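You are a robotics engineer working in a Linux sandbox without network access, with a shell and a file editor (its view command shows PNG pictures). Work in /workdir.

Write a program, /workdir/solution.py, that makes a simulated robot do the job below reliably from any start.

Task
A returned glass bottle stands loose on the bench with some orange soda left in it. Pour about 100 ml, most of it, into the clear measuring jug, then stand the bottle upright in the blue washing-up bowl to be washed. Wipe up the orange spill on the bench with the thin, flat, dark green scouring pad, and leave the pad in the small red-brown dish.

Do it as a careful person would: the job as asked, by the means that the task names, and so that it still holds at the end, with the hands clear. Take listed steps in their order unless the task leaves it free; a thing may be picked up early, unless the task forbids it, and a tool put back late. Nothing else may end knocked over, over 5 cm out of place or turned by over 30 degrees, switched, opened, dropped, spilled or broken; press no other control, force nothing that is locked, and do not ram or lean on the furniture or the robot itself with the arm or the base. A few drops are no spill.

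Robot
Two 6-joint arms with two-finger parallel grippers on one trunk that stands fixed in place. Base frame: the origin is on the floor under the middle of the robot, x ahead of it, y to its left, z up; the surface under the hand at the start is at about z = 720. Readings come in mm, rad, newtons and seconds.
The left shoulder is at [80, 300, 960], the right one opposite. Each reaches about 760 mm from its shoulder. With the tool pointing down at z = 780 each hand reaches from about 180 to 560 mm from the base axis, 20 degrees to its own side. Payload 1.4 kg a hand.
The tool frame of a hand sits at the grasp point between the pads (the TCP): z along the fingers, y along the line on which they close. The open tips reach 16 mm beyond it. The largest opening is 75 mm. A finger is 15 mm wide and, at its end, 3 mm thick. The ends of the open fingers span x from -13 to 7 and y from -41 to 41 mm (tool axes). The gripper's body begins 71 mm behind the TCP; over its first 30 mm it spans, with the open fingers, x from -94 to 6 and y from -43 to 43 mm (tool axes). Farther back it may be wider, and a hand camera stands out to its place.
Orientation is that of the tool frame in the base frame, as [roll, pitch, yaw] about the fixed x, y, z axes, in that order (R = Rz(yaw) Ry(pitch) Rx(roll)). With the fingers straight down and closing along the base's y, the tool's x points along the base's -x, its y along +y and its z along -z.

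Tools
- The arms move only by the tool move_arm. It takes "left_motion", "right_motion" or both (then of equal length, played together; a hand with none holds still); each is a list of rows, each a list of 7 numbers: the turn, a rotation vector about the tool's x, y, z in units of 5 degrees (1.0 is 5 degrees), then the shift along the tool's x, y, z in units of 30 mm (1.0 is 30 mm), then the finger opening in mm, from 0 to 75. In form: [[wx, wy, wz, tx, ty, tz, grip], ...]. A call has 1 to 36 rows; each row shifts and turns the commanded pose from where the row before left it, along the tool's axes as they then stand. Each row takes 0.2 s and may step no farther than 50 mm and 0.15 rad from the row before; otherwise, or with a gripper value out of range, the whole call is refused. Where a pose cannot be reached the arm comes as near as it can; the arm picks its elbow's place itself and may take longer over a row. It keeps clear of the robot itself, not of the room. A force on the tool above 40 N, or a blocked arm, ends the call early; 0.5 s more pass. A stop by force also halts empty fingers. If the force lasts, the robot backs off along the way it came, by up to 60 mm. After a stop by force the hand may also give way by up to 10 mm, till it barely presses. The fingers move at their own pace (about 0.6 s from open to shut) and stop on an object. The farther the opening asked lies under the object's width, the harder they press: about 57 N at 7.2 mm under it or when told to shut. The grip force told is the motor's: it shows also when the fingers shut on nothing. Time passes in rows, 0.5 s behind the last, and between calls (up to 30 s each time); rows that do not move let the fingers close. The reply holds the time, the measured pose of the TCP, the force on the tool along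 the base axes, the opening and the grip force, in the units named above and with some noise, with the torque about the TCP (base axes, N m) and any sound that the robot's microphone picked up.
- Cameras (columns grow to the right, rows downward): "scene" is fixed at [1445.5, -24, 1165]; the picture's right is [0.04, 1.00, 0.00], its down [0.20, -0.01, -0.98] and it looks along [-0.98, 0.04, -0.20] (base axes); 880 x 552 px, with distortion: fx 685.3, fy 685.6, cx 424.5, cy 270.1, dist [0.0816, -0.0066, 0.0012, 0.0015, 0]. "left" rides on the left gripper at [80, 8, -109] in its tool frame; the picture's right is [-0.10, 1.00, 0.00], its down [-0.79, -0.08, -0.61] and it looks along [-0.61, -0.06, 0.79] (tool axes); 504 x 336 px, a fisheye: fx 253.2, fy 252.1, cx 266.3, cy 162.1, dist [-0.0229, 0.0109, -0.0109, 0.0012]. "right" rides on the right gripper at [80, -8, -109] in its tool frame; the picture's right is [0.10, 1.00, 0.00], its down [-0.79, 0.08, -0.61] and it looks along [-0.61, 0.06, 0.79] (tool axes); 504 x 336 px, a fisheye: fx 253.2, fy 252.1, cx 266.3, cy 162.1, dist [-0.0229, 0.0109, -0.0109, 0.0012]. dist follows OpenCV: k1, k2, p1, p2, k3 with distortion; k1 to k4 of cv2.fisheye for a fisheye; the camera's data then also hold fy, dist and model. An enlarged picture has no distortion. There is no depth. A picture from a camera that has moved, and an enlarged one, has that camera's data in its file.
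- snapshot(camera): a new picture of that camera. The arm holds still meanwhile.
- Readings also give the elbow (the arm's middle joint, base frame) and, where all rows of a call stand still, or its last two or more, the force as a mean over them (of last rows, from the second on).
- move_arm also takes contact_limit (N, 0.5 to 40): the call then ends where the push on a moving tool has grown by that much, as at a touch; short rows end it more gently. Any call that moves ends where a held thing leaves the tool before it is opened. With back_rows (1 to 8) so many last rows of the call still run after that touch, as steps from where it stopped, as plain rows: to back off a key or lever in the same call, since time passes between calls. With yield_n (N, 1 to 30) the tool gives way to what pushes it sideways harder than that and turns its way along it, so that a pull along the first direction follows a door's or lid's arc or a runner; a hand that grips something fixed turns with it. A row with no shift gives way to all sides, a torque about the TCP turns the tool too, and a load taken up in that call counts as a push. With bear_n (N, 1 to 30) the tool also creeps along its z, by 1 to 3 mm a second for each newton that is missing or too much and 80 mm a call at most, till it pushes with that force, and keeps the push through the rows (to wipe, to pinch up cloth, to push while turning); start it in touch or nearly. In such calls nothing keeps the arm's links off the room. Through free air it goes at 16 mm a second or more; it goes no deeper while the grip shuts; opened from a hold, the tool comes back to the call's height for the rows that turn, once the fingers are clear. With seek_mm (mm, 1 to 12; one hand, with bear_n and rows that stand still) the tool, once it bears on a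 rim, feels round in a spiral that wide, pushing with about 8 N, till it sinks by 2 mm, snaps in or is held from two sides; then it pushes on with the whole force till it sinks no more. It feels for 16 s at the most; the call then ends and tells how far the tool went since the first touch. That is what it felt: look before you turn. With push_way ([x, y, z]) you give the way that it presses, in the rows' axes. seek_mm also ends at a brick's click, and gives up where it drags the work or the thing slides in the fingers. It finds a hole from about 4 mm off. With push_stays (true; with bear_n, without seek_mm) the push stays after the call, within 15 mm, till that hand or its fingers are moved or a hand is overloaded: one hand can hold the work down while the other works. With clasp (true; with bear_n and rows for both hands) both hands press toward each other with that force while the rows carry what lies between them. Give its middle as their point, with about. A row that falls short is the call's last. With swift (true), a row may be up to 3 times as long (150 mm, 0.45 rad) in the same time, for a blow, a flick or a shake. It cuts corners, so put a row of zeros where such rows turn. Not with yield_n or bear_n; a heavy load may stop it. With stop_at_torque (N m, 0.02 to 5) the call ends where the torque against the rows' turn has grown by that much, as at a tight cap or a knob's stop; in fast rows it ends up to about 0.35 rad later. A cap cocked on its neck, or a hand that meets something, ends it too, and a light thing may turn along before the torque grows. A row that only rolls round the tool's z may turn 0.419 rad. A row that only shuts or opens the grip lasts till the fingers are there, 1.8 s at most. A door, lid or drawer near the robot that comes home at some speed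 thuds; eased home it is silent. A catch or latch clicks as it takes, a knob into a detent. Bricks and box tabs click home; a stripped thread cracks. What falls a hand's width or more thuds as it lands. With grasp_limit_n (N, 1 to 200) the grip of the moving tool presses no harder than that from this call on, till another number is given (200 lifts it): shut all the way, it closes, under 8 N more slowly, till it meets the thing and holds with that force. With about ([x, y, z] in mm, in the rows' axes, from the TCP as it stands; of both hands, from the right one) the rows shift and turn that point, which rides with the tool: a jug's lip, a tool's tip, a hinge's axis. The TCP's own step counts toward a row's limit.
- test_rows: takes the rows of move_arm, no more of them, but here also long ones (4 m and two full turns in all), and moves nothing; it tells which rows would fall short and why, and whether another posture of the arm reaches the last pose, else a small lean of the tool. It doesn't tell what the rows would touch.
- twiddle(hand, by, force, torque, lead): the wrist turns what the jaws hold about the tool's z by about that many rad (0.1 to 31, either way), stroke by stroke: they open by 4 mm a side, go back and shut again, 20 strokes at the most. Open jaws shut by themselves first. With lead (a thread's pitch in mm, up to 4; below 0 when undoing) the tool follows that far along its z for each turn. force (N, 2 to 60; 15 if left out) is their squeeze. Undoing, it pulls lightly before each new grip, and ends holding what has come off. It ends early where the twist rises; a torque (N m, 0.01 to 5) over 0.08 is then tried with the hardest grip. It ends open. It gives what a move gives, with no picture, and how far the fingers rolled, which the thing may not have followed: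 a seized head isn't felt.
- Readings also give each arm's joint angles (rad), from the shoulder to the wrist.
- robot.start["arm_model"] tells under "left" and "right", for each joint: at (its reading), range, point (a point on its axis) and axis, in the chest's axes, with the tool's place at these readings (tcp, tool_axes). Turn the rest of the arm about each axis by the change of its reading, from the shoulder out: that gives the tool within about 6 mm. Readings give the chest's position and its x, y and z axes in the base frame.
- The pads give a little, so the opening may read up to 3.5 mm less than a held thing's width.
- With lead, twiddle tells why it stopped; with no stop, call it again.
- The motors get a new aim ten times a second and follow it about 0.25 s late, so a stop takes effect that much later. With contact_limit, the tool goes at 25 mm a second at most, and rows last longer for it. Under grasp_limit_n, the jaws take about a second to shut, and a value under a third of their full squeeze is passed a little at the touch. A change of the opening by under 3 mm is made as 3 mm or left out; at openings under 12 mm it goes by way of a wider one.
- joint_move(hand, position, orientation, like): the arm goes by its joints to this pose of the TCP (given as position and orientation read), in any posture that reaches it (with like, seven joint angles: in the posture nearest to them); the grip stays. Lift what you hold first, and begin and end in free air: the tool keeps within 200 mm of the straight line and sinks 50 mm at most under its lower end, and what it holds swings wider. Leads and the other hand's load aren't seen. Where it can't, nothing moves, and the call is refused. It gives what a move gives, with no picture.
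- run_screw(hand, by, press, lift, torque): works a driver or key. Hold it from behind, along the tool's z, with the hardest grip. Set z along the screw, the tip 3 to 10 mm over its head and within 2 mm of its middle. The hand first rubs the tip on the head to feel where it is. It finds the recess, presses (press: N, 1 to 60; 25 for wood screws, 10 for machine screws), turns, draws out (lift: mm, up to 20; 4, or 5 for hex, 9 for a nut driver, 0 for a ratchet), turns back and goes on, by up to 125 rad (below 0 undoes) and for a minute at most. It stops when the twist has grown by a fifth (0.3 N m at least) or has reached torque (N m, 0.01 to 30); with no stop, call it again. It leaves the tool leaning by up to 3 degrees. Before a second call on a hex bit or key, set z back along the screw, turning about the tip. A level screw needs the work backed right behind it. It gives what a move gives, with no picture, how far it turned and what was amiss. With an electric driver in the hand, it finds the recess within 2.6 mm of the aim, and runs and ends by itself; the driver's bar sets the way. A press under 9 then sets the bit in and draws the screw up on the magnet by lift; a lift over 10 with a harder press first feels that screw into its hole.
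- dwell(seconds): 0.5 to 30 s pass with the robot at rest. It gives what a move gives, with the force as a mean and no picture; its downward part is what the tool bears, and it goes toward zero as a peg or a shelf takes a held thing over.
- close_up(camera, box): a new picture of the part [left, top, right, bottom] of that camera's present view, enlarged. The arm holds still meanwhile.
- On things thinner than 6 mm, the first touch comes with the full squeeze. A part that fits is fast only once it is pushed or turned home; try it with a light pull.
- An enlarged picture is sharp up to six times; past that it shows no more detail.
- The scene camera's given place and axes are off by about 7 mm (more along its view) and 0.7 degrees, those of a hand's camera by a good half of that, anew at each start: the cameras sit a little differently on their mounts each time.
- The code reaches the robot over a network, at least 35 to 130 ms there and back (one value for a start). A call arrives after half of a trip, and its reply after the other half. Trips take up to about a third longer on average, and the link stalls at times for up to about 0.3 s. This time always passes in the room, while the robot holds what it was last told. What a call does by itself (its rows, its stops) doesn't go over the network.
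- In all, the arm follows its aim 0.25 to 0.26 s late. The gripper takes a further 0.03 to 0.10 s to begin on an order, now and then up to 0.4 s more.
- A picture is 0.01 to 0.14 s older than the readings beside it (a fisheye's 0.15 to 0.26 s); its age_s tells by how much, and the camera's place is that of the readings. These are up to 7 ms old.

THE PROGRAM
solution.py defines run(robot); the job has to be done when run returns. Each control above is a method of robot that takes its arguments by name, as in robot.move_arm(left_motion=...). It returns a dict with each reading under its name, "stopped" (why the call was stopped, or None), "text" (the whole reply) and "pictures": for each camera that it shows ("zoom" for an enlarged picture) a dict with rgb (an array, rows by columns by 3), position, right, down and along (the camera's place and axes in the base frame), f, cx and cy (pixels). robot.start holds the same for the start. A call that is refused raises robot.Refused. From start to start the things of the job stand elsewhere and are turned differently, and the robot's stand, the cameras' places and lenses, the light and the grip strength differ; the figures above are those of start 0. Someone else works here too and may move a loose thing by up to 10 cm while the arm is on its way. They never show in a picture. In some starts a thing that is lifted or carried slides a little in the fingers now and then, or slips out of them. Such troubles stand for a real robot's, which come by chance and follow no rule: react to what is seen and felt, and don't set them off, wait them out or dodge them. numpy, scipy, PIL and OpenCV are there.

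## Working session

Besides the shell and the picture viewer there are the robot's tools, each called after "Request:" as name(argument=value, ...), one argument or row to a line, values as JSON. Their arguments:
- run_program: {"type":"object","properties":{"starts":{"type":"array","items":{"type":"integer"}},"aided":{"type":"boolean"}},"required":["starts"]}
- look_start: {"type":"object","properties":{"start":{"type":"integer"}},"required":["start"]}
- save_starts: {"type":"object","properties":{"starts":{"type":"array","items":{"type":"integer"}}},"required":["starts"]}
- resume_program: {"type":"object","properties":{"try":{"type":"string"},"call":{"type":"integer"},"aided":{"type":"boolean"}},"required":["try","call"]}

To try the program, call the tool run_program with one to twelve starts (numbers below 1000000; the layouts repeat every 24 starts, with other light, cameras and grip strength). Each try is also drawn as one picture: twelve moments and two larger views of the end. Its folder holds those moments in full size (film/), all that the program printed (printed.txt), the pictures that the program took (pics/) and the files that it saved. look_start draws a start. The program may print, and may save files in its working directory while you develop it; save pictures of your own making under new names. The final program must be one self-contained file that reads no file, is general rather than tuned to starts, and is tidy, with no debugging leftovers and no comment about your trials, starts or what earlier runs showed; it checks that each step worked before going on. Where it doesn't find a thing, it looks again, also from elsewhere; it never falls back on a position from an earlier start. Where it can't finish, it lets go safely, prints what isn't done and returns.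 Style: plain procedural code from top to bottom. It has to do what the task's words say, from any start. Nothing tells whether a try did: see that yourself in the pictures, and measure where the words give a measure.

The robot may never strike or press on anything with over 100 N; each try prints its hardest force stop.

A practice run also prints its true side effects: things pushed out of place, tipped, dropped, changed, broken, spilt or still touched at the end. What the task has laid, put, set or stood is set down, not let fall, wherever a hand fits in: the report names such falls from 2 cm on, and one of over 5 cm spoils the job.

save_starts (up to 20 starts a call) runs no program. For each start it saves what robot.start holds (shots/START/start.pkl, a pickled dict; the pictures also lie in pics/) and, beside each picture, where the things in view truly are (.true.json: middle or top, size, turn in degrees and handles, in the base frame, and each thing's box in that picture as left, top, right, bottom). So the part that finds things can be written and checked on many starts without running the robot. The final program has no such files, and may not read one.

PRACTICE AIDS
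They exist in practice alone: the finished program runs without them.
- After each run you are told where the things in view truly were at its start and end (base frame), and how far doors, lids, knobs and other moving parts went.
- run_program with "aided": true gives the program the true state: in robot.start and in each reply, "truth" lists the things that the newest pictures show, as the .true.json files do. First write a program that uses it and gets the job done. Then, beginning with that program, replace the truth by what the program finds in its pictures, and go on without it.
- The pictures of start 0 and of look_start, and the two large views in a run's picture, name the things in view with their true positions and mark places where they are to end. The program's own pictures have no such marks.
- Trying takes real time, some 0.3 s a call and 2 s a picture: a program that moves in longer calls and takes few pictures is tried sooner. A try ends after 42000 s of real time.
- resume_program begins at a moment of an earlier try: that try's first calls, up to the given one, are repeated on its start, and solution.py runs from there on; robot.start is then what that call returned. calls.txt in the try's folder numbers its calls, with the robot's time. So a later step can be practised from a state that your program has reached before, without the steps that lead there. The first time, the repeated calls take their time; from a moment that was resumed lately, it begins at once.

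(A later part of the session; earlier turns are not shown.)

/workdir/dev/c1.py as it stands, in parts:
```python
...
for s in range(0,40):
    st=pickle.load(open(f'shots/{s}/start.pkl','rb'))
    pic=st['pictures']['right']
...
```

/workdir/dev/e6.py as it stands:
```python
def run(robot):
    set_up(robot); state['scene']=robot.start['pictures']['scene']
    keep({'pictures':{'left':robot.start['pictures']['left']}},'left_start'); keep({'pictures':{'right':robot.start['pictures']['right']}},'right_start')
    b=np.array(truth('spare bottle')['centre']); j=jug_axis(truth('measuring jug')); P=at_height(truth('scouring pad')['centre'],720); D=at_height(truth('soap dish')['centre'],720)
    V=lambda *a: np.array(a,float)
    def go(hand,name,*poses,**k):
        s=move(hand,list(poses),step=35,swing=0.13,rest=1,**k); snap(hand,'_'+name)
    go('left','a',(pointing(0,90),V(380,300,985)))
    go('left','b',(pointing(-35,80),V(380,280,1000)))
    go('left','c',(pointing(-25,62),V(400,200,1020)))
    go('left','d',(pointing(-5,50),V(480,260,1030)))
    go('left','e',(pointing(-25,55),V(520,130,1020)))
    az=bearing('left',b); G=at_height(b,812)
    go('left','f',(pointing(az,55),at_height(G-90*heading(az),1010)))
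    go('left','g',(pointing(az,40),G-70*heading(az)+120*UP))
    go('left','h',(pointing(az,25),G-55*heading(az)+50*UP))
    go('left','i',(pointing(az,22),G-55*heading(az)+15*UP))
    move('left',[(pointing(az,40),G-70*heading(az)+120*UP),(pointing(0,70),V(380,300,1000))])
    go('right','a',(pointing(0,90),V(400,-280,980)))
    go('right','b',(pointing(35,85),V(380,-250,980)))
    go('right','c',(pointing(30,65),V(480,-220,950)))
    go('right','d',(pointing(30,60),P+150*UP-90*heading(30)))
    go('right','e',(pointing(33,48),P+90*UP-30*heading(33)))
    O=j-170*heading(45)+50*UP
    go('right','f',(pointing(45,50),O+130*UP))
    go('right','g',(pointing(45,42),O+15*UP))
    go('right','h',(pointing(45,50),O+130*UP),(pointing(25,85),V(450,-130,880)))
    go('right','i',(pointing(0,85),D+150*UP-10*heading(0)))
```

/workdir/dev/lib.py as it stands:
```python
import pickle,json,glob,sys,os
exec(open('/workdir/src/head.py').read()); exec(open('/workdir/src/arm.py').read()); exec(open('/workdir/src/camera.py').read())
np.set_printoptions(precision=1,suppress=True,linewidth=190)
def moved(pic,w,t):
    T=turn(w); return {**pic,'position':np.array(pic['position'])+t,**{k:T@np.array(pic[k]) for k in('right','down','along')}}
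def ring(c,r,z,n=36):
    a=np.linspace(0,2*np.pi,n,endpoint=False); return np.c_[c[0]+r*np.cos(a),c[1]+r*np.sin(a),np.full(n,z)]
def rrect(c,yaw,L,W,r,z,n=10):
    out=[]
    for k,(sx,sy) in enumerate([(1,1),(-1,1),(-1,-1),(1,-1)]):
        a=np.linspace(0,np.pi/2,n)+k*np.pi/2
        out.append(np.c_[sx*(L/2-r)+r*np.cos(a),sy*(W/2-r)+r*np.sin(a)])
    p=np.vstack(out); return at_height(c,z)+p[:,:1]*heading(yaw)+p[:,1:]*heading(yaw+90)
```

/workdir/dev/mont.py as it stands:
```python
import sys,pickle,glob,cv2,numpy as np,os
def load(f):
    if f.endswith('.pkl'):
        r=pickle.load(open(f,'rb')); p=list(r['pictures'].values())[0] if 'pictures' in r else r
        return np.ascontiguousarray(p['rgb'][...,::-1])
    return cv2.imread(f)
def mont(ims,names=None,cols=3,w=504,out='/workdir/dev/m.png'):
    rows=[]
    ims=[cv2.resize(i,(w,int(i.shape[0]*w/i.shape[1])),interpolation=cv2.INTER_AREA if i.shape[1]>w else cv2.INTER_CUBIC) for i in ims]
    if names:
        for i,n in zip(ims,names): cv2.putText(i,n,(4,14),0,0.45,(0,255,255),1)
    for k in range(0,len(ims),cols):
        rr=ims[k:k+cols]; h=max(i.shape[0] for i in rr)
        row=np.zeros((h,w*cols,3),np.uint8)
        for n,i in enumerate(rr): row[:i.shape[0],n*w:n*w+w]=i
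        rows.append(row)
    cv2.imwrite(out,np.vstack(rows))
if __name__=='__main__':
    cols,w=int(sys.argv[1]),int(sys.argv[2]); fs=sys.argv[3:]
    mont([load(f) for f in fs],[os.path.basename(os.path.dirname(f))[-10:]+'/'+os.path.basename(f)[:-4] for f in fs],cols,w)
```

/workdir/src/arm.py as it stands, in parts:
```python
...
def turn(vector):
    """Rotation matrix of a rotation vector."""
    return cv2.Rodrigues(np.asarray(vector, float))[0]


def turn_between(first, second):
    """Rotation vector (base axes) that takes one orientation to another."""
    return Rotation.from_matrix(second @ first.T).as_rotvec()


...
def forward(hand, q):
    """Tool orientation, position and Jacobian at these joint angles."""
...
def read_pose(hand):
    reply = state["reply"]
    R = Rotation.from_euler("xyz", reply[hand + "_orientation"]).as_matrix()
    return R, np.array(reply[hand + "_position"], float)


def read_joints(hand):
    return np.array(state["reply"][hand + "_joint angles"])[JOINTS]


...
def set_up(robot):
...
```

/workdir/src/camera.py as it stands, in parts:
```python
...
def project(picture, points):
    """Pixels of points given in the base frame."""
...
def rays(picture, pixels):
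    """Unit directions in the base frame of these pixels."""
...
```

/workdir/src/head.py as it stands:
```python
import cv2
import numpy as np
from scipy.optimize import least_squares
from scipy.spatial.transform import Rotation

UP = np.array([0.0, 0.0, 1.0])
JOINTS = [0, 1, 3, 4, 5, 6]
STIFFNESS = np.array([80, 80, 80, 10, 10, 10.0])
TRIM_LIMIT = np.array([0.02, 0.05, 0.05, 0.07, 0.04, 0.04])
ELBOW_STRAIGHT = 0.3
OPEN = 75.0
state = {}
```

View /workdir/dev/m.png

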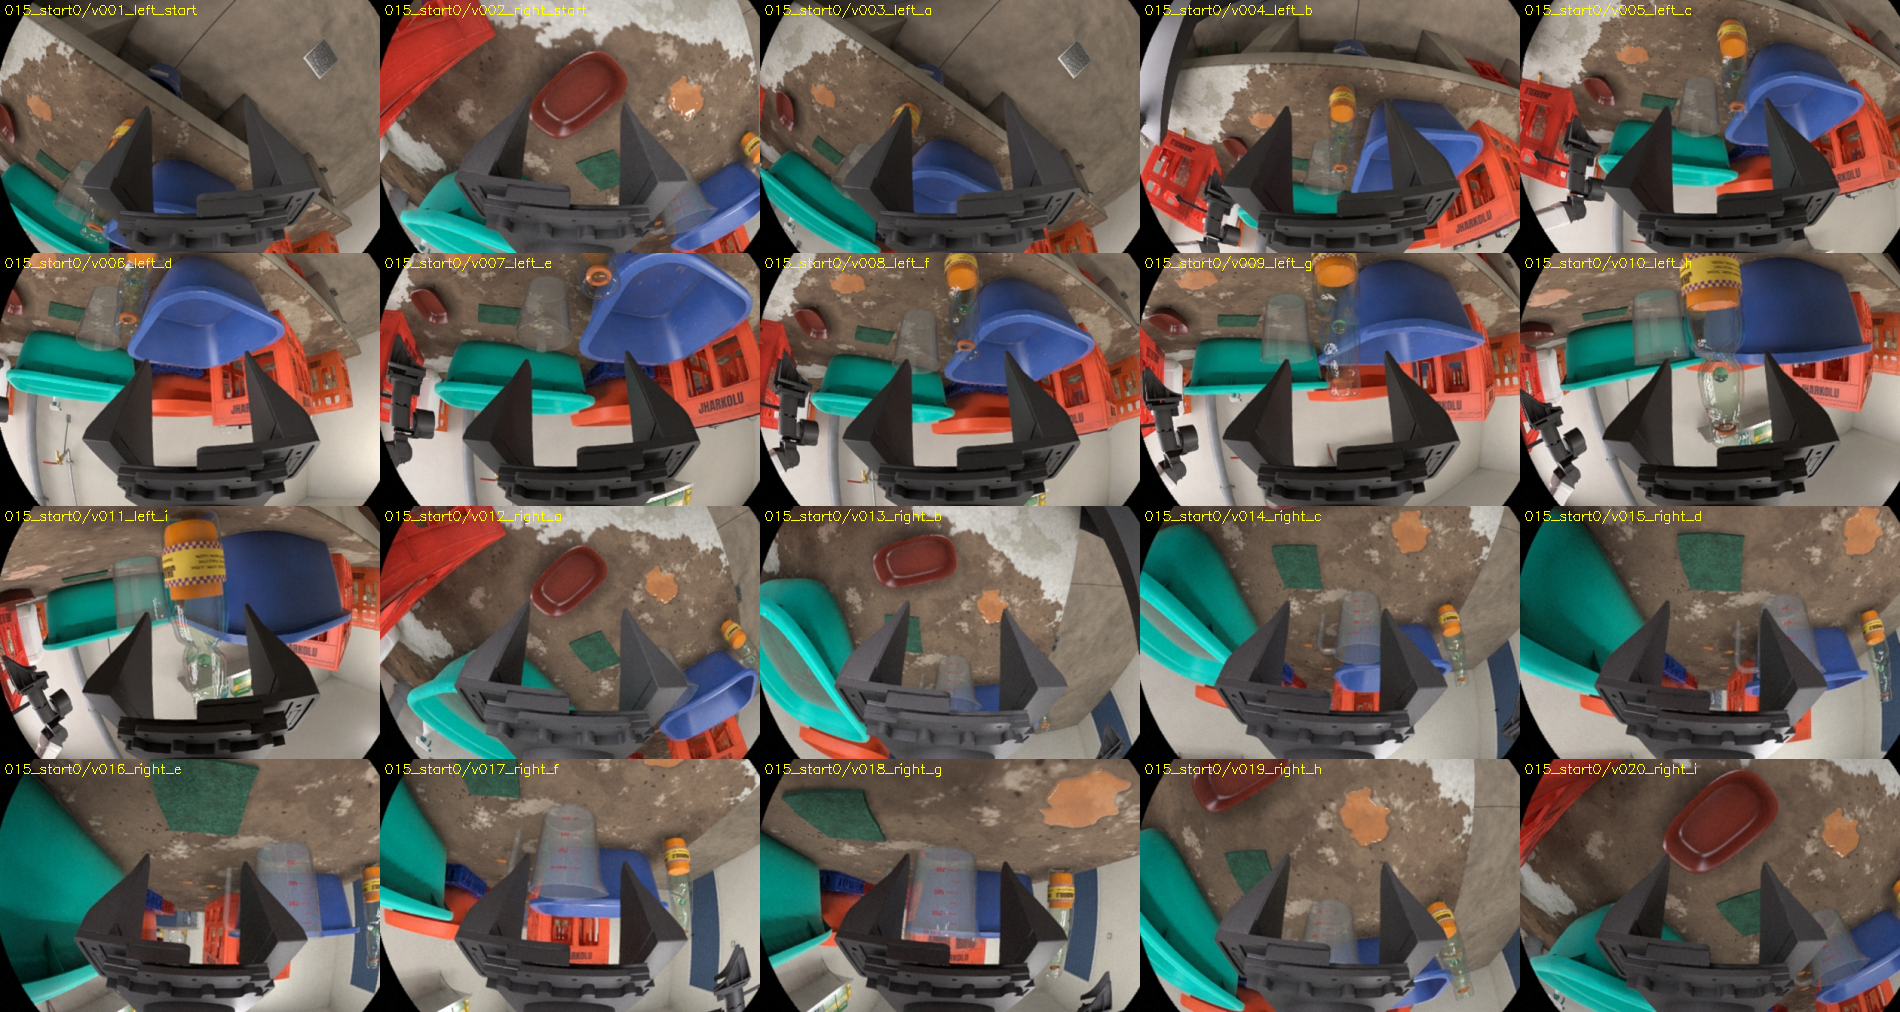

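```bash
cd /workdir; cat >> dev/lib.py <<'E'
def load_run(d,pat='v*.pkl'):
    out=[]
    for f in sorted(glob.glob(d+'/'+pat)):
        r=pickle.load(open(f,'rb')); cam,pic=list(r['pictures'].items())[0]
        name=os.path.basename(f)[:-4]; hand='left' if 'left' in name else 'right' if 'right' in name else 'scene'
        out.append(dict(name=name,hand=hand,pic=pic,r=r))
    return out
class Fake:
    def __init__(s,n): s.start=pickle.load(open(f'/workdir/shots/{n}/start.pkl','rb'))
def setup_start(n): set_up(Fake(n))
def things(n):
    T={}
    for f in glob.glob(f'/workdir/shots/{n}/pics/*.true.json'):
        for t in json.load(open(f))['things']: T[t['name']]=t
    return T
def jug_axis(t):
    a=np.radians(t['yaw']); return np.r_[np.array(t['centre'][:2])-26.5*np.array([np.cos(a),np.sin(a)]),720.]
sys.path.insert(0,'/workdir/dev'); from mont import mont
E
cat > dev/c2.py <<'E'
exec(open('/workdir/dev/lib.py').read())
CELL=1.5
X,Y=np.meshgrid(np.arange(200,900,CELL),np.arange(-520,330,CELL),indexing='ij')
GRID=np.dstack([X,Y,np.full_like(X,720)])
def ortho(pic):
    uv=project(pic,GRID).astype(np.float32)
    hsv=cv2.cvtColor(pic['rgb'],cv2.COLOR_RGB2HSV)
    ok=((hsv[...,1]<125)&(hsv[...,2]>45)).astype(np.uint8)
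    ok[255:]=0
    gm=np.zeros_like(ok); cv2.fillPoly(gm,[np.array([(198,128),(212,135),(212,250),(318,250),(318,120),(335,118),(440,230),(440,336),(95,336),(95,235)])],1); ok[gm>0]=0
    yy,xx=np.indices(ok.shape); ok[np.hypot(xx-pic['cx'],yy-pic['cy'])>245]=0
    ok=cv2.erode(cv2.morphologyEx(ok,cv2.MORPH_CLOSE,np.ones((3,3))),np.ones((7,7)),borderValue=0)
    d=GRID-pic['position']; dist=np.linalg.norm(d,axis=2)
    m=(cv2.remap(ok,uv[...,0],uv[...,1],cv2.INTER_NEAREST)>0)&(-d[...,2]/dist>0.3)&(d@pic['along']>0.4*dist)
    im=cv2.remap(pic['rgb'],uv[...,0],uv[...,1],cv2.INTER_CUBIC)
    return im,m,uv
sift=cv2.SIFT_create(contrastThreshold=0.008)
def feats(pic):
    im,m,uv=ortho(pic); g=cv2.cvtColor(im,cv2.COLOR_RGB2GRAY)
    kp=sift.detect(g,m.astype(np.uint8))
    seen={}
    for k in kp: k.angle=0; seen[k.pt]=k
    kp=[k for k in seen.values() if k.size>2.5]
    kp,des=sift.compute(g,kp)
    pts=np.array([k.pt for k in kp]); xy=np.c_[200+pts[:,1]*CELL,-520+pts[:,0]*CELL,np.full(len(pts),720)]
    return xy,des,project(pic,xy),im,m
def match(a,b):
    D=np.linalg.norm(a[0][:,None]-b[0][None],axis=2)
    S=np.sqrt(np.maximum((a[1]**2).sum(1)[:,None]+(b[1]**2).sum(1)[None]-2*a[1]@b[1].T,0))+1000*(D>90)
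    j=S.argmin(1); i=np.arange(len(j)); two=np.sort(S,1)[:,:2]
    ok=(S.argmin(0)[j]==i)&(two[:,0]<0.85*two[:,1])&(two[:,0]<330)
    i,j=i[ok],j[ok]
    if len(i)<10: return [],[]
    H,inl=cv2.findHomography(a[0][i,:2],b[0][j,:2],cv2.RANSAC,3.0)
    if H is None or inl.sum()<12: return [],[]
    return i[inl[:,0]>0],j[inl[:,0]>0]
if __name__=='__main__':
  for s in (0,1,3,8,14,23):
    V=load_run(f'runs/015_start{s}')
    F=[]
    for v in V:
        try: F.append(feats(v['pic']))
        except Exception as e: F.append(None)
    M={}
    for a in range(len(V)):
        for b in range(a):
            if F[a] is None or F[b] is None or len(F[a][0])<5 or len(F[b][0])<5: continue
            i,j=match(F[a],F[b])
            if len(i): M[a,b]=(F[a][2][i],F[b][2][j])
    pickle.dump(M,open(f'dev/match{s}.pkl','wb'))
    print(s,[ (v['name'][5:],len(f[0]) if f else 0,sum(len(m[0]) for k,m in M.items() if n in k)) for n,(v,f) in enumerate(zip(V,F))])
    if s==0: mont([np.ascontiguousarray((f[3]*(0.3+0.7*f[4][...,None])).astype(np.uint8)[::-1,::-1,::-1]) for f in F if f],[v['name'] for v,f in zip(V,F) if f],5,380)
E
time python3 dev/c2.py
```

```text
0 [('left_start', 541, 2086), ('right_start', 725, 1939), ('left_a', 723, 2514), ('left_b', 960, 1715), ('left_c', 1035, 2787), ('left_d', 508, 1206), ('left_e', 628, 1367), ('left_f', 770, 2114), ('left_g', 517, 1443), ('left_h', 101, 413), ('left_i', 56, 40), ('right_a', 1077, 2390), ('right_b', 1131, 2109), ('right_c', 1051, 2445), ('right_d', 699, 1771), ('right_e', 448, 982), ('right_f', 809, 1529), ('right_g', 182, 551), ('right_h', 802, 1699), ('right_i', 589, 1548)]
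1 [('left_start', 399, 847), ('right_start', 520, 1062), ('left_a', 634, 1476), ('left_b', 706, 1325), ('left_c', 720, 1358), ('left_d', 409, 486), ('left_e', 511, 532), ('left_f', 555, 1090), ('left_g', 379, 681), ('left_h', 110, 272), ('left_i', 42, 49), ('right_a', 787, 1888), ('right_b', 780, 1373), ('right_c', 845, 1972), ('right_d', 531, 1105), ('right_e', 312, 568), ('right_f', 525, 787), ('right_g', 170, 387), ('right_h', 695, 1582), ('right_i', 629, 1254)]
3 [('left_start', 405, 751), ('right_start', 701, 1957), ('left_a', 532, 1058), ('left_b', 545, 1058), ('left_c', 677, 1371), ('left_d', 324, 324), ('left_e', 339, 440), ('left_f', 710, 1342), ('left_g', 488, 1008), ('left_h', 108, 367), ('left_i', 61, 13), ('right_a', 1059, 2598), ('right_b', 989, 1959), ('right_c', 900, 2348), ('right_d', 684, 1584), ('right_e', 343, 700), ('right_f', 759, 1841), ('right_g', 178, 557), ('right_h', 682, 1433), ('right_i', 587, 1419)]
8 [('left_start', 573, 1590), ('right_start', 664, 1972), ('left_a', 840, 2197), ('left_b', 1023, 1478), ('left_c', 1139, 2256), ('left_d', 632, 822), ('left_e', 670, 813), ('left_f', 981, 1975), ('left_g', 614, 1210), ('left_h', 153, 494), ('left_i', 46, 118), ('right_a', 887, 2388), ('right_b', 876, 1955), ('right_c', 900, 2438), ('right_d', 579, 1333), ('right_e', 341, 560), ('right_f', 608, 1155), ('right_g', 177, 415), ('right_h', 719, 1915), ('right_i', 670, 1812)]
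14 [('left_start', 555, 1602), ('right_start', 776, 1585), ('left_a', 651, 1739), ('left_b', 703, 1187), ('left_c', 812, 1768), ('left_d', 369, 589), ('left_e', 481, 634), ('left_f', 525, 828), ('left_g', 401, 655), ('left_h', 87, 234), ('left_i', 45, 12), ('right_a', 1101, 1794), ('right_b', 1127, 1376), ('right_c', 1052, 1912), ('right_d', 653, 1077), ('right_e', 384, 537), ('right_f', 745, 1071), ('right_g', 148, 310), ('right_h', 785, 1332), ('right_i', 732, 1368)]
23 [('left_start', 469, 1531), ('right_start', 734, 1365), ('left_a', 624, 2005), ('left_b', 713, 1426), ('left_c', 896, 2531), ('left_d', 417, 976), ('left_e', 519, 1274), ('left_f', 524, 1155), ('left_g', 435, 1100), ('left_h', 134, 466), ('left_i', 30, 0), ('right_a', 1162, 1894), ('right_b', 1132, 1501), ('right_c', 1183, 1835), ('right_d', 643, 1094), ('right_e', 340, 519), ('right_f', 780, 1004), ('right_g', 156, 394), ('right_h', 859, 1231), ('right_i', 815, 1369)]
real	0m23.362s
user	0m39.141s
sys	0m0.822s
```

View /workdir/dev/m.png

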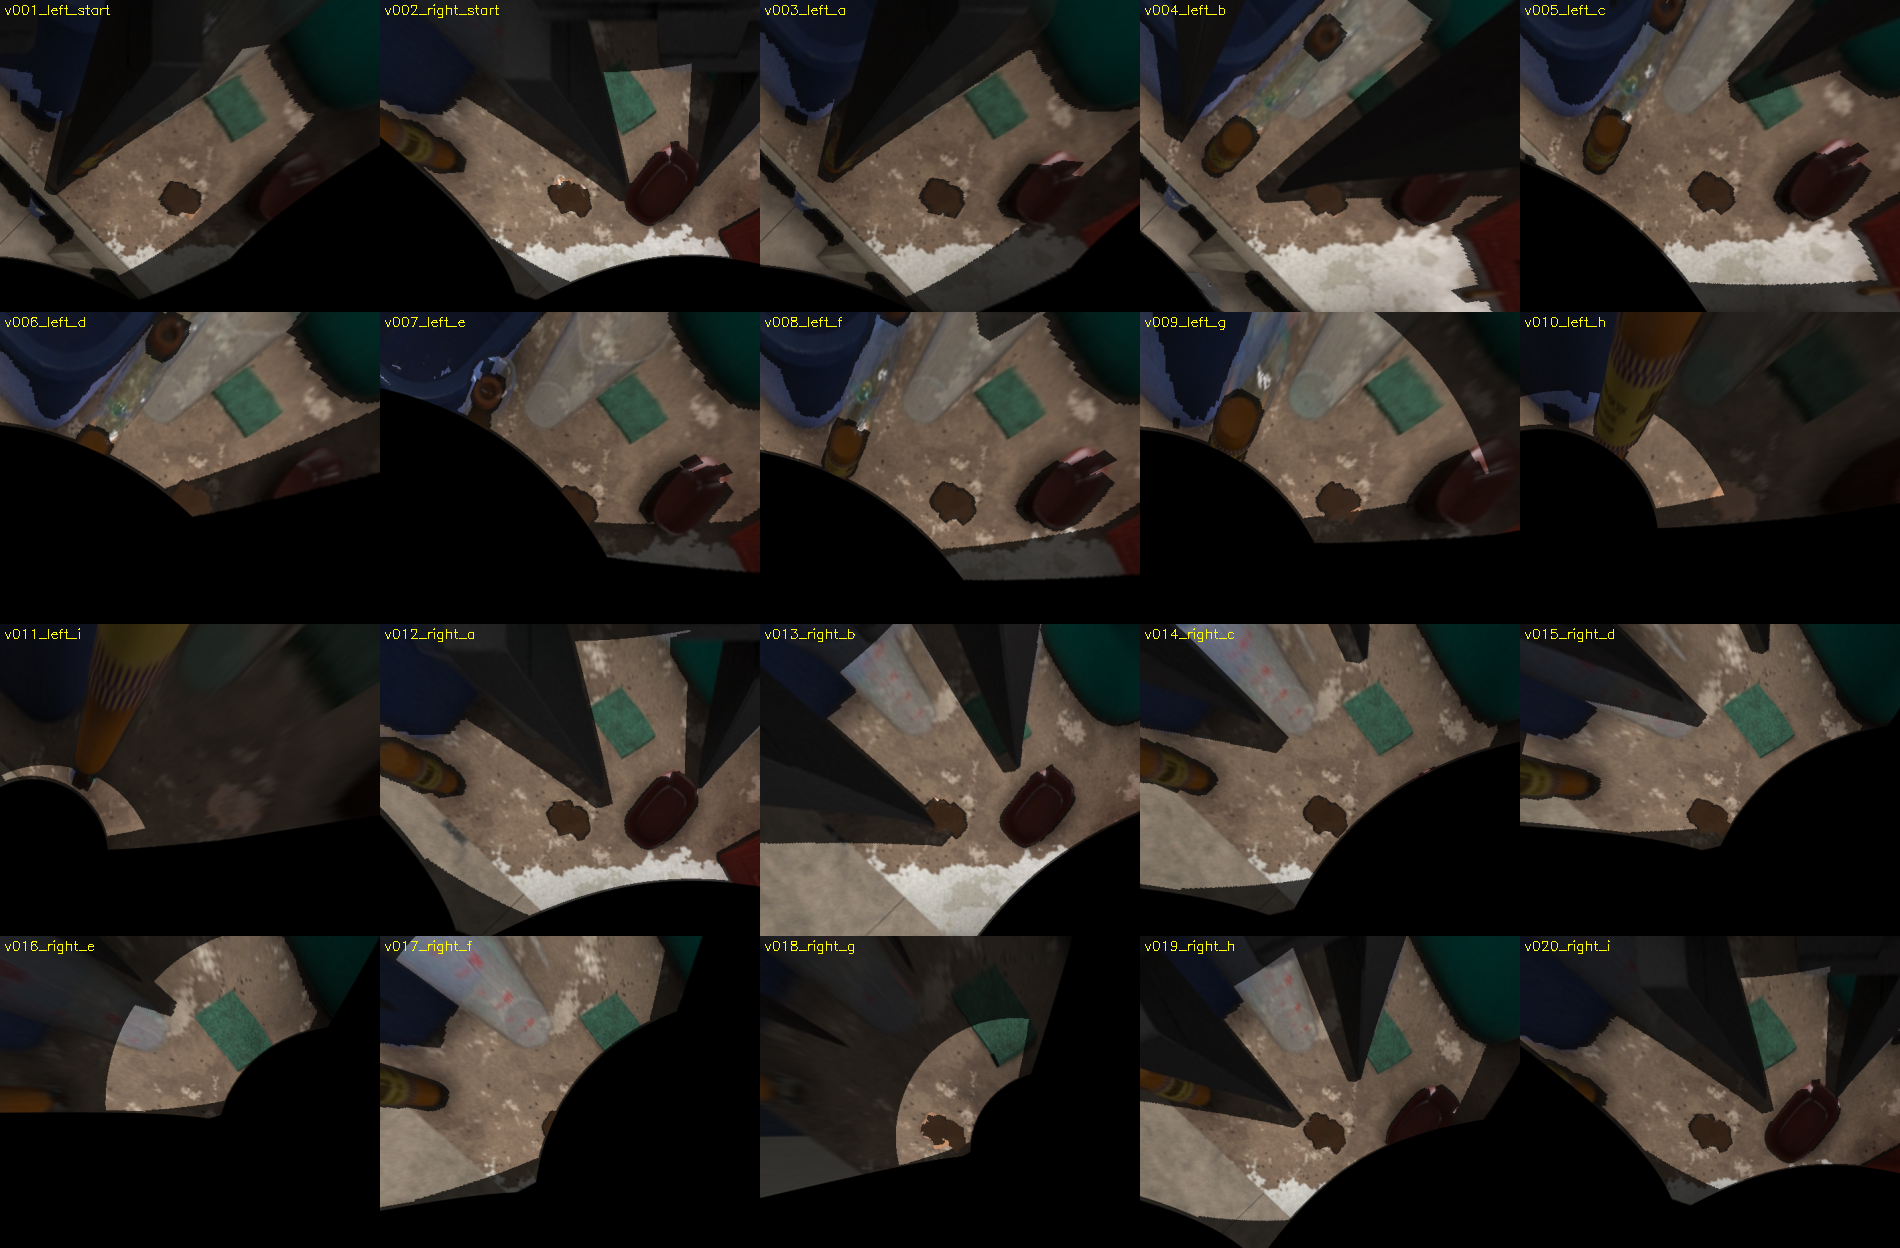

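```bash
cd /workdir; cat > dev/c3.py <<'E'
exec(open('/workdir/dev/lib.py').read())
import scipy.sparse as sp
def camrays(pic,uv):
    A=np.column_stack([pic['right'],pic['down'],pic['along']]); return rays(pic,uv)@A
def residuals(poses,M,C):
    out=[]
    for (a,b),(ca,cb) in C.items():
        (Aa,pa),(Ab,pb)=poses[a],poses[b]
        da=ca@Aa.T; P=pa+da*((720-pa[2])/np.minimum(da[:,2],-0.05))[:,None]
        db=cb@Ab.T; Q=pb+db*((720-pb[2])/np.minimum(db[:,2],-0.05))[:,None]
        mid=(P+Q)/2
        ra=(mid-pa); ra/=np.linalg.norm(ra,axis=1,keepdims=True); rb=(mid-pb); rb/=np.linalg.norm(rb,axis=1,keepdims=True)
        out.append(((ra-da)*253).ravel()); out.append(((rb-db)*253).ravel())
    return np.concatenate(out)
def pad_px(pic):
    hsv=cv2.cvtColor(pic['rgb'],cv2.COLOR_RGB2HSV)
    return (hsv[...,0]>55)&(hsv[...,0]<82)&(hsv[...,1]>50)&(hsv[...,2]<140)
def prep(s):
    setup_start(s); V=load_run(f'runs/015_start{s}'); M=pickle.load(open(f'dev/match{s}.pkl','rb'))
    rng=np.random.default_rng(0); C={}
    for (a,b),(ua,ub) in M.items():
        k=rng.permutation(len(ua))[:25]; C[a,b]=(camrays(V[a]['pic'],ua[k]),camrays(V[b]['pic'],ub[k]))
    for v in V:
        state['reply']=v['r']; v['q']=read_joints(v['hand']); v['R'],v['p']=read_pose(v['hand'])
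        p=v['pic']; v['A']=Rotation.from_matrix(np.column_stack([p['right'],p['down'],p['along']])).as_matrix(); v['c']=np.array(p['position'])
        v['J']=forward(v['hand'],v['q'])[2]
    return V,M,C
if __name__=='__main__':
  for s in map(int,sys.argv[1:]):
    V,M,C=prep(s); n=len(V)
    def poses(x): return [(turn(x[6*k:6*k+3])@v['A'],v['c']+x[6*k+3:6*k+6]) for k,v in enumerate(V)]
    def f(x): return np.r_[residuals(poses(x),M,C),x/np.tile([.1,.1,.1,15,15,15],n)]
    rows=[]
    for (a,b),(ca,_) in C.items():
        r=np.zeros(6*n,bool); r[6*a:6*a+6]=r[6*b:6*b+6]=1; rows.append(np.tile(r,(6*len(ca),1)))
    S=sp.csr_matrix(np.vstack(rows+[np.eye(6*n,dtype=bool)]))
    from scipy.optimize._numdiff import approx_derivative
    x=np.zeros(6*n)
    for it in range(8):
        r=f(x); J=approx_derivative(f,x,sparsity=S,method='2-point').toarray(); w=1/(1+(r/ (5 if it<3 else 0.7))**2); w[-6*n:]=1
        x-=np.linalg.solve(J.T@(J*w[:,None]),J.T@(r*w))
    print('start',s,'rms',np.median(abs(f(x)))*1.48)
    pickle.dump(poses(x),open(f'dev/free{s}.pkl','wb'))
    for k,v in enumerate(V):
        w=x[6*k:6*k+3]; t=x[6*k+3:6*k+6]; tt=t+np.cross(w,v['p']-v['c'])
        print(f"{v['name'][5:]:12s}",'rot base',np.degrees(w),'tool',np.degrees(v['R'].T@w),'cam',t,'tcp',tt)
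E
time python3 dev/c3.py 0 8 14
```

```text
start 0 rms 0.123283335051842
left_start   rot base [-1.8  1.6 -0.1] tool [1.8 1.6 0.1] cam [-0.5  0.4  0. ] tcp [-3.5 -3.1 -1.9]
right_start  rot base [-0.2  2.7  1.1] tool [ 0.2  2.7 -1.1] cam [5.5 0.5 4.7] tcp [0.2 1.7 0.9]
left_a       rot base [-1.9  1.6 -0. ] tool [1.9 1.6 0.1] cam [-0.1  0.5 -3. ] tcp [-3.2 -3.2 -5. ]
left_b       rot base [-1.4  1.8 -0.1] tool [ 2.1  0.7 -0.2] cam [ 1.3 -1.3 -4.4] tcp [-1.8 -3.8 -5.2]
left_c       rot base [-0.4  1.9 -0.8] tool [1.4 1.5 0.2] cam [ 0.4  0.7 -4. ] tcp [-2.5 -1.3 -7.1]
left_d       rot base [-0.3  1.9 -1.8] tool [1.5 1.8 1.1] cam [-3.1  0.9 -4.9] tcp [-4.9 -3.5 -9. ]
left_e       rot base [ 0.2  2.  -0.9] tool [1.1 1.9 0.4] cam [ 0.5  4.4 -4.4] tcp [-2.   2.7 -8.5]
left_f       rot base [-0.1  2.  -1.3] tool [1.3 1.8 0.7] cam [-0.7  0.8 -4.8] tcp [-3.3 -2.1 -8.8]
left_g       rot base [ 0.6  1.8 -1.5] tool [1.1 1.9 1. ] cam [-0.5  1.6 -5.5] tcp [ -2.   -1.6 -10. ]
left_h       rot base [ 1.2  1.6 -1.3] tool [0.9 1.9 1.2] cam [-0.1  2.4 -5.6] tcp [ -0.4  -1.  -10.1]
left_i       rot base [ 1.2  1.9 -1.8] tool [1.4 2.1 1.2] cam [ 2.4  3.6 -5.8] tcp [  2.   -0.9 -10.8]
right_a      rot base [-0.4  2.5  1.2] tool [ 0.4  2.5 -1.1] cam [ 5.8 -0.8  3.8] tcp [ 0.8 -0.   0.3]
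right_b      rot base [-1.1  2.7  1.1] tool [-0.7  2.8 -1. ] cam [ 2.7 -3.1  4.5] tcp [-3.1 -3.8  0.3]
right_c      rot base [-1.1  2.8  1.1] tool [-0.9  3.  -0.8] cam [-1.8 -1.4  1.7] tcp [-6.3 -0.8 -4.5]
right_d      rot base [-0.7  3.2  0.9] tool [-1.4  3.1 -0.3] cam [-2.4  2.1  1.1] tcp [-6.7  3.2 -5.6]
right_e      rot base [-0.8  3.7  0.5] tool [-1.3  3.6  0.5] cam [-5.1 -1.  -0.7] tcp [-7.5 -0.4 -8.8]
right_f      rot base [-1.4  3.   0.5] tool [-1.2  3.1  0.3] cam [-4.5 -4.8 -1.1] tcp [-7.2 -4.7 -8. ]
right_g      rot base [-1.3  3.1  0.9] tool [-1.6  3.1  0.4] cam [-5.  -3.2 -1.1] tcp [-7.3 -2.1 -8.3]
right_h      rot base [-1.7  2.3  1.1] tool [ 0.4  2.8 -1.1] cam [ 1.2 -4.7  5.1] tcp [-3.7 -6.2  0.6]
right_i      rot base [-0.3  2.9  1.2] tool [ 0.2  2.9 -1.3] cam [3.9 2.3 4.6] tcp [-1.5  3.6  0.2]
start 8 rms 0.13225859613742777
left_start   rot base [-1.2  0.2 -0.3] tool [1.2 0.1 0.3] cam [ 3.7 -0.4  3. ] tcp [ 3.3 -2.9  3. ]
right_start  rot base [0.4 4.8 1.1] tool [-0.4  4.8 -1.1] cam [ 3.   2.7 -0.4] tcp [-6.4  4.9 -7.1]
left_a       rot base [-1.1  0.2 -0.4] tool [1.1 0.2 0.4] cam [ 4.6 -0.6  2.9] tcp [ 4.2 -3.2  2.9]
left_b       rot base [-1.   0.5 -0.2] tool [ 1.2 -0.2  0. ] cam [ 1.1 -2.   2.1] tcp [ 0.  -4.   2.6]
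left_c       rot base [-0.6  0.6 -0.7] tool [1.1 0.3 0.3] cam [-1.  -0.1  2.9] tcp [-2.4 -2.2  2.5]
left_d       rot base [-0.7  0.6 -1.4] tool [1.5 0.5 0.6] cam [-1.7  0.3  4.1] tcp [-2.5 -3.3  3. ]
left_e       rot base [-0.3  0.7 -0.9] tool [1.  0.5 0.4] cam [-2.7  0.9  3.1] tcp [-4.2 -1.1  2.1]
left_f       rot base [-0.4  0.5 -1.2] tool [1.1 0.4 0.6] cam [-2.3  0.4  3.1] tcp [-3.8 -2.3  2.3]
left_g       rot base [-0.   0.6 -1.4] tool [1.2 0.6 0.7] cam [-2.   1.1  5. ] tcp [-3.4 -1.9  3.6]
left_h       rot base [ 0.2  0.5 -1.6] tool [1.4 0.6 0.7] cam [-3.2  2.2  3.4] tcp [-4.3 -1.3  2.1]
left_i       rot base [ 0.4  0.6 -1.4] tool [1.2 0.7 0.7] cam [-3.   1.2  3.5] tcp [-4.  -2.1  2. ]
right_a      rot base [0.1 4.8 1. ] tool [-0.   4.8 -1. ] cam [ 3.4  1.  -1.1] tcp [-5.9  2.4 -7.7]
right_b      rot base [-0.9  5.   0.9] tool [-2.1  4.6 -0.8] cam [ 2.7  1.1 -2.5] tcp [-7.3  0.6 -9.3]
right_c      rot base [-1.4  4.9  1.2] tool [-1.7  4.9 -0.6] cam [ 0.2  0.9 -4.6] tcp [ -6.7   1.5 -14.6]
right_d      rot base [-1.6  5.9  0.7] tool [-1.7  5.9  0.1] cam [-6.7  1.5 -8.6] tcp [-13.1   1.3 -21.3]
right_e      rot base [-1.5  5.2  0.8] tool [-1.7  5.2  0.4] cam [-2.3 -1.4 -7.1] tcp [ -5.9  -0.7 -18.9]
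right_f      rot base [-2.4  4.6  0.7] tool [-1.6  5.   0.5] cam [-0.1 -3.6 -8.7] tcp [ -3.9  -3.9 -19.9]
right_g      rot base [-2.3  4.4  0.7] tool [-1.6  4.8  0.6] cam [ 0.  -1.  -7.9] tcp [ -2.3  -0.4 -18.9]
right_h      rot base [-2.   4.7  1. ] tool [-0.3  5.1 -1. ] cam [ 4.7 -4.7 -0.6] tcp [-4.5 -6.8 -8.7]
right_i      rot base [-0.3  5.1  1.2] tool [ 0.2  5.1 -1.2] cam [ 1.7  0.4 -1. ] tcp [-7.6  1.6 -8.9]
start 14 rms 0.13736640510113607
left_start   rot base [ 2.  -0.  -0.3] tool [-2.  -0.   0.3] cam [ 7.9 -2.5  3.7] tcp [7.9 0.9 3.5]
right_start  rot base [-1.7  2.4  3.5] tool [ 1.7  2.4 -3.5] cam [-2.   5.3  4.2] tcp [-7.2  6.9  0.6]
left_a       rot base [ 2.1 -0.2 -0.4] tool [-2.1 -0.2  0.3] cam [ 8.5 -1.7  2.7] tcp [8.8 1.7 2.7]
left_b       rot base [ 1.6 -0.4  0.3] tool [-1.6  0.6 -0.1] cam [4.8 0.2 2.9] tcp [5.8 3.4 1.6]
left_c       rot base [ 1.3 -0.3  0.7] tool [-1.5  0.3 -0. ] cam [1.  1.1 0.9] tcp [2.  3.7 0.1]
left_d       rot base [0.7 0.  0.4] tool [-0.8  0.1  0.1] cam [ 0.3 -3.4  1.8] tcp [ 0.5 -2.   1.4]
left_e       rot base [ 1.1 -0.1  0.8] tool [-1.3  0.3 -0. ] cam [-1.6 -1.8  0.7] tcp [-0.7  0.5 -0.2]
left_f       rot base [ 1.1 -0.2  0.6] tool [-1.3  0.2  0.1] cam [-0.6 -1.7  1.5] tcp [0.1 0.4 1. ]
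left_g       rot base [0.4 0.2 0.6] tool [-0.6  0.3 -0.1] cam [-2.4 -0.9 -0.4] tcp [-1.9  0.4 -1.2]
left_h       rot base [-0.4  0.1  0.6] tool [-0.4 -0.  -0.6] cam [-3.2 -2.  -2.4] tcp [-2.6 -0.5 -2.3]
left_i       rot base [-0.5  0.3  0.3] tool [-0.   0.1 -0.7] cam [-1.2 -0.6 -1.2] tcp [-0.8  0.2 -1.4]
right_a      rot base [-1.8  2.2  3.4] tool [ 1.8  2.2 -3.3] cam [-2.2  3.9  1.9] tcp [-7.   5.1 -1.4]
right_b      rot base [-2.5  2.2  3.2] tool [ 0.5  3.2 -3.2] cam [2.2 4.8 4.8] tcp [-5.   4.1 -0.3]
right_c      rot base [-3.8  1.6  2.5] tool [ 1.1  3.3 -3.3] cam [-2.5  2.8  2. ] tcp [-7.2  2.8 -5.2]
right_d      rot base [-4.   1.9  2.2] tool [ 1.   3.6 -3.2] cam [-3.9  1.1  1.9] tcp [-8.3  1.4 -6.3]
right_e      rot base [-4.4  1.7  1.2] tool [ 1.2  3.8 -2.8] cam [-5.5 -2.9 -0.2] tcp [-7.8 -2.8 -9.3]
right_f      rot base [-4.3  0.4  1.4] tool [ 1.3  3.3 -2.8] cam [-0.3 -1.9 -1.6] tcp [-2.9 -2.3 -9.5]
right_g      rot base [-4.5  0.6  1. ] tool [ 1.   3.6 -2.7] cam [-0.4 -1.6 -0.9] tcp [-2.3 -1.1 -9.9]
right_h      rot base [-3.1  1.7  3.1] tool [ 1.8  2.9 -3.3] cam [ 2.9 -0.6  3.2] tcp [-2.6 -1.9 -1.6]
right_i      rot base [-2.6  2.3  3.5] tool [ 2.3  2.3 -3.7] cam [-1.7  2.6  3.4] tcp [-6.4  3.3 -0.5]
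real	0m9.925s
user	0m12.524s
sys	0m0.108s
```

```bash
cd /workdir
python3 dev/c3.py 1 3 23 | grep start.*rms
cat > dev/c4.py <<'E'
exec(open('/workdir/dev/c3.py').read().split("if __name__")[0])
def model_pose(v,x):
    # x: 6 joint offsets, 3 mount rot, 3 mount shift
    R0,p0,_=forward(v['hand'],v['q']); R1,p1,_=forward(v['hand'],v['q']+x[:6])
    T=R1@R0.T
    return T@v['R']@turn(x[6:9])@v['R'].T@v['A'], v['p']+p1-p0+T@(v['c']-v['p']+v['R']@x[9:12])
def fit(V,M,C,use,sig):
    Cs={k:c for k,c in C.items() if k[0] in use and k[1] in use}
    poses=lambda x:[model_pose(v,x[:12] if v['hand']=='left' else x[12:]) for v in V]
    f=lambda x:np.r_[residuals(poses(x),M,Cs)/W,x/np.tile(sig,2)]
    x=np.zeros(24)
    from scipy.optimize._numdiff import approx_derivative
    for it in range(6):
        r=f(x); J=approx_derivative(f,x,method='2-point'); w=1/(1+(r*W/(8 if it<2 else 2))**2); w[-24:]=1
        x-=np.linalg.solve(J.T@(J*w[:,None]),J.T@(r*w))
    return x,poses(x),np.median(abs(f(x)*W))*1.48
W=8.0
if __name__=='__main__':
  for s in map(int,sys.argv[1:]):
    V,M,C=prep(s); free=pickle.load(open(f'dev/free{s}.pkl','rb'))
    x,P,rms=fit(V,M,C,range(len(V)),np.r_[[.03]*6,[.005]*3,[2.5]*3])
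    print('start',s,'rms',round(rms,2))
    for k in (0,12): print('  joints',np.degrees(x[k:k+6]),'mount',np.degrees(x[k+6:k+9]),x[k+9:k+12])
    E=np.array([np.r_[np.degrees(turn_between(a[0],b[0])),b[1]-a[1]] for a,b in zip(P,free)])
    print('  free-model mean',E.mean(0),'sd',np.round(E.std(0),2).tolist(),'max',np.round(abs(E-E.mean(0)).max(0),1))
    if s==8:
        for v,e in zip(V,E): print('    ',v['name'],e)
E
time python3 dev/c4.py 0 1 3 8 14 23
```

```text
start 1 rms 0.14996614443562037
start 3 rms 0.1241615118795069
start 23 rms 0.11772571880102538
start 0 rms 0.45
  joints [-0.1  0.4  0.5  1.2 -2.  -1.2] mount [ 0.1  0.3 -0.1] [ 0.4  5.6 -4.1]
  joints [ 0.   0.1  1.   2.1  1.1 -0.1] mount [-0.6 -0.2 -0. ] [ 2.4  1.4 -7.7]
  free-model mean [ 0.2 -0.3  0.8  8.7 -2.3 -3.9] sd [0.19, 0.36, 0.24, 5.07, 4.76, 1.53] max [0.3 0.9 0.7 8.5 8.  3.2]
start 1 rms 0.42
  joints [ 0.2  0.4 -0.4 -1.1 -4.7 -2. ] mount [ 0.1  0.3 -0. ] [ 2.8  2.4 -3. ]
  joints [-1.8 -0.   1.5  1.5  1.8  3.7] mount [-0.3 -0.   0. ] [ 4.4  2.7 -5.2]
  free-model mean [-0.2 -0.2  2.6  6.1  3.4  0. ] sd [0.39, 0.4, 0.26, 13.07, 5.58, 2.43] max [ 0.6  0.7  0.5 20.3 10.2  4.3]
start 3 rms 0.4
  joints [ 0.6 -0.2  0.2  1.   0.8 -0.3] mount [0.1 0.3 0. ] [ 4.7 -0.5 -6.7]
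  joints [ 0.  -0.4  0.9  1.1  1.3 -1.7] mount [-0.3 -0.1  0. ] [-8.3 -1.4  3.1]
  free-model mean [ 0.2 -0.1 -1.2  3.3  0.3 -2.8] sd [0.24, 0.26, 0.18, 5.01, 3.07, 1.34] max [0.7 0.7 0.3 6.7 6.  2.4]
start 8 rms 0.43
  joints [ 0.5 -0.   0.3 -0.1 -1.3 -0.2] mount [ 0.3  0.1 -0. ] [-0.8  0.8 -5.8]
  joints [-1.5  1.3 -1.3  5.1  0.7 -1.9] mount [-0.7  0.1 -0.1] [-0.8  0.5 -0.1]
  free-model mean [ 0.4  0.   0.6  4.5  7.7 -4. ] sd [0.21, 0.3, 0.17, 2.5, 6.26, 4.09] max [ 0.5  0.9  0.4  3.9 10.   7. ]
     v001_left_start [ 0.5 -0.1  0.4  3.7  1.9 -2. ]
     v002_right_start [ 0.3 -0.5  0.6  8.1 13.4 -9.3]
     v003_left_a [ 0.5 -0.1  0.3  4.2  1.6 -2. ]
     v004_left_b [ 0.4  0.1  0.7  0.6  0.4 -1.5]
     v005_left_c [ 0.6 -0.   0.6  1.3  1.1 -1.2]
     v006_left_d [0.4 0.2 0.3 2.  2.4 0.3]
     v007_left_e [ 0.8  0.   0.7  0.9  2.8 -0.8]
     v008_left_f [ 0.7 -0.1  0.4  1.2  1.2 -1. ]
     v009_left_g [0.8 0.1 0.5 3.2 1.5 1.8]
     v010_left_h [0.7 0.1 0.5 3.4 2.2 1. ]
     v011_left_i [0.8 0.2 0.6 3.8 1.1 1.1]
     v012_right_a [  0.2  -0.5   0.5   7.8  12.  -10.3]
     v013_right_b [  0.4  -0.4   0.5   6.2  11.6 -11. ]
     v014_right_c [ 0.3 -0.2  0.9  6.9 13.8 -8.3]
     v015_right_d [-0.   0.9  0.5  2.7 17.6 -8.3]
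     v016_right_e [ 0.3  0.4  0.8  8.2 16.1 -3.4]
     v017_right_f [ 0.2  0.2  0.6  5.8 13.5 -6.8]
     v018_right_g [ 0.3  0.2  0.9  6.7 16.  -3.2]
     v019_right_h [ 0.3 -0.1  0.6  6.2  9.6 -7.2]
     v020_right_i [ 0.3 -0.1  0.7  7.1 13.2 -8. ]
start 14 rms 0.33
  joints [ 0.9 -0.6  1.4 -0.6  1.3  1.6] mount [-0.2  0.  -0.1] [ 2.   2.1 -6.5]
  joints [ 0.1  0.5 -0.2  2.6  1.8 -4.2] mount [-0.2 -0.2 -0.1] [ 2.1  0.6 -4. ]
  free-model mean [ 0.1 -0.2 -0.9  7.1  6.6 -2. ] sd [0.45, 0.26, 0.22, 4.07, 5.87, 1.86] max [0.6 0.6 0.4 6.9 8.4 4.6]
start 23 rms 0.4
  joints [-0.2  0.2  0.8  1.3 -1.7  0.1] mount [ 0.4  0.3 -0.1] [-1.1  2.1 -3.4]
  joints [-1.   0.1  0.6  3.2 -0.9 -2.3] mount [-0.5 -0.3  0. ] [ 5.2 -2.6 -5.5]
  free-model mean [ 0.3 -0.5  0.5  9.   5.6 -4.6] sd [0.24, 0.53, 0.3, 3.1, 6.32, 2.94] max [ 0.8  2.2  1.2  5.7 13.3  8.3]
real	0m7.977s
user	0m11.662s
sys	0m0.116s
```

```bash
cd /workdir; cat > dev/c5.py <<'E'
exec(open('/workdir/dev/lib.py').read())
# colour statistics per start from start pictures
def q(a): return np.percentile(a,[5,50,95]).astype(int).tolist() if len(a) else None
tiles=[]
for s in range(40):
    st=pickle.load(open(f'shots/{s}/start.pkl','rb'))
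    row=[]
    for hand in ('right','left'):
        pic=st['pictures'][hand]; rgb=pic['rgb']; hsv=cv2.cvtColor(rgb,cv2.COLOR_RGB2HSV).astype(int)
        H,S,V=hsv[...,0],hsv[...,1],hsv[...,2]; H=np.where(H>160,H-180,H)
        T={t['name']:t for t in json.load(open(f'shots/{s}/pics/000_{hand}.true.json'))['things']}
        def inbox(n):
            m=np.zeros(H.shape,bool)
            if n in T and 'box' in T[n]: b=np.clip(T[n]['box'],0,600); m[b[1]:b[3],b[0]:b[2]]=1
            return m
        f=lambda m:f"H{q(H[m])} S{q(S[m])} V{q(V[m])}".replace(' ','').replace(']','] ')
        if hand=='right':
            row.append('dish '+f(inbox('soap dish')&(H<8)&(S>100)))
            row.append('pad '+f(inbox('scouring pad')&(H>45)&(H<84)&(S>50)))
            m=np.zeros(H.shape,bool); m[60:130,120:450]=1
            row.append('bench '+f(m&(H>7)&(H<25)&(S>40)&(S<125)))
    if s%2==0: print(s,*row)
E
python3 dev/c5.py; python3 dev/mont.py 6 320 $(for s in $(seq 0 29); do echo shots/$s/pics/000_right.png; done)
```

```text
0 dish H[2,4,5] S[118,161,183] V[88,107,124]  pad H[69,74,76] S[68,92,101] V[73,88,98]  bench H[10,13,15] S[65,78,97] V[75,113,159] 
2 dish H[2,3,5] S[120,165,187] V[93,113,131]  pad H[69,75,77] S[68,89,100] V[73,90,100]  bench H[9,12,15] S[57,77,97] V[82,122,175] 
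4 dish H[2,3,4] S[120,162,184] V[64,93,109]  pad H[75,79,80] S[76,98,106] V[72,83,91]  bench H[9,11,13] S[55,64,93] V[69,96,130] 
6 dish H[3,4,5] S[122,164,188] V[97,121,139]  pad H[66,73,74] S[66,86,94] V[85,100,110]  bench H[11,13,14] S[77,84,101] V[93,136,170] 
8 dish H[3,4,5] S[115,164,188] V[78,98,115]  pad H[60,70,72] S[64,87,96] V[61,74,82]  bench H[11,13,15] S[56,88,114] V[64,101,152] 
10 dish H[2,4,5] S[114,155,168] V[69,86,102]  pad H[71,77,79] S[67,102,113] V[49,73,82]  bench H[11,14,16] S[54,66,90] V[65,103,124] 
12 dish H[3,4,4] S[123,163,189] V[78,94,107]  pad H[69,74,76] S[71,92,100] V[64,77,85]  bench H[10,13,14] S[74,81,99] V[72,95,123] 
14 dish H[2,4,6] S[116,161,189] V[77,101,121]  pad H[61,72,74] S[66,91,103] V[64,78,87]  bench H[10,13,16] S[57,87,113] V[63,95,153] 
16 dish H[1,3,5] S[117,160,183] V[87,105,122]  pad H[70,75,77] S[71,91,101] V[71,86,95]  bench H[9,12,14] S[65,78,105] V[76,113,166] 
18 dish H[1,4,5] S[111,145,188] V[71,95,113]  pad H[65,73,77] S[63,93,108] V[51,68,77]  bench H[9,12,16] S[67,84,109] V[65,89,115] 
20 dish H[1,3,4] S[117,163,181] V[95,118,138]  pad H[68,75,76] S[65,88,95] V[81,95,106]  bench H[9,12,14] S[59,78,96] V[89,131,178] 
22 dish H[0,3,5] S[108,155,179] V[77,94,109]  pad H[71,76,78] S[73,95,105] V[66,77,86]  bench H[10,12,14] S[57,71,97] V[68,98,139] 
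24 dish H[3,4,5] S[136,183,205] V[84,104,125]  pad H[53,60,64] S[61,68,75] V[64,73,82]  bench H[9,11,12] S[102,116,122] V[75,115,152] 
26 dish H[2,4,5] S[122,167,190] V[72,88,103]  pad H[67,75,78] S[72,96,109] V[55,71,81]  bench H[9,13,16] S[57,76,99] V[62,96,138] 
28 dish H[2,3,4] S[119,168,192] V[59,89,105]  pad H[73,77,79] S[73,95,103] V[65,77,84]  bench H[9,11,13] S[58,72,94] V[65,90,132] 
30 dish H[2,4,4] S[117,157,183] V[66,83,96]  pad H[74,79,80] S[77,108,116] V[60,74,82]  bench H[11,15,17] S[50,58,82] V[62,95,124] 
32 dish H[2,4,5] S[115,159,184] V[84,106,123]  pad H[62,72,74] S[60,88,100] V[64,82,91]  bench H[10,13,16] S[56,83,105] V[67,109,159] 
34 dish H[1,3,5] S[112,157,173] V[67,84,101]  pad H[73,79,81] S[65,96,108] V[55,71,78]  bench H[9,11,14] S[52,68,86] V[64,98,123] 
36 dish H[3,4,5] S[126,169,196] V[71,86,99]  pad H[65,72,73] S[66,90,99] V[54,64,72]  bench H[10,13,14] S[83,91,111] V[63,85,116] 
38 dish H[2,4,5] S[116,164,197] V[50,67,77]  pad H[69,77,79] S[71,109,118] V[40,52,57]  bench H[11,14,17] S[53,76,98] V[41,61,88] 
```

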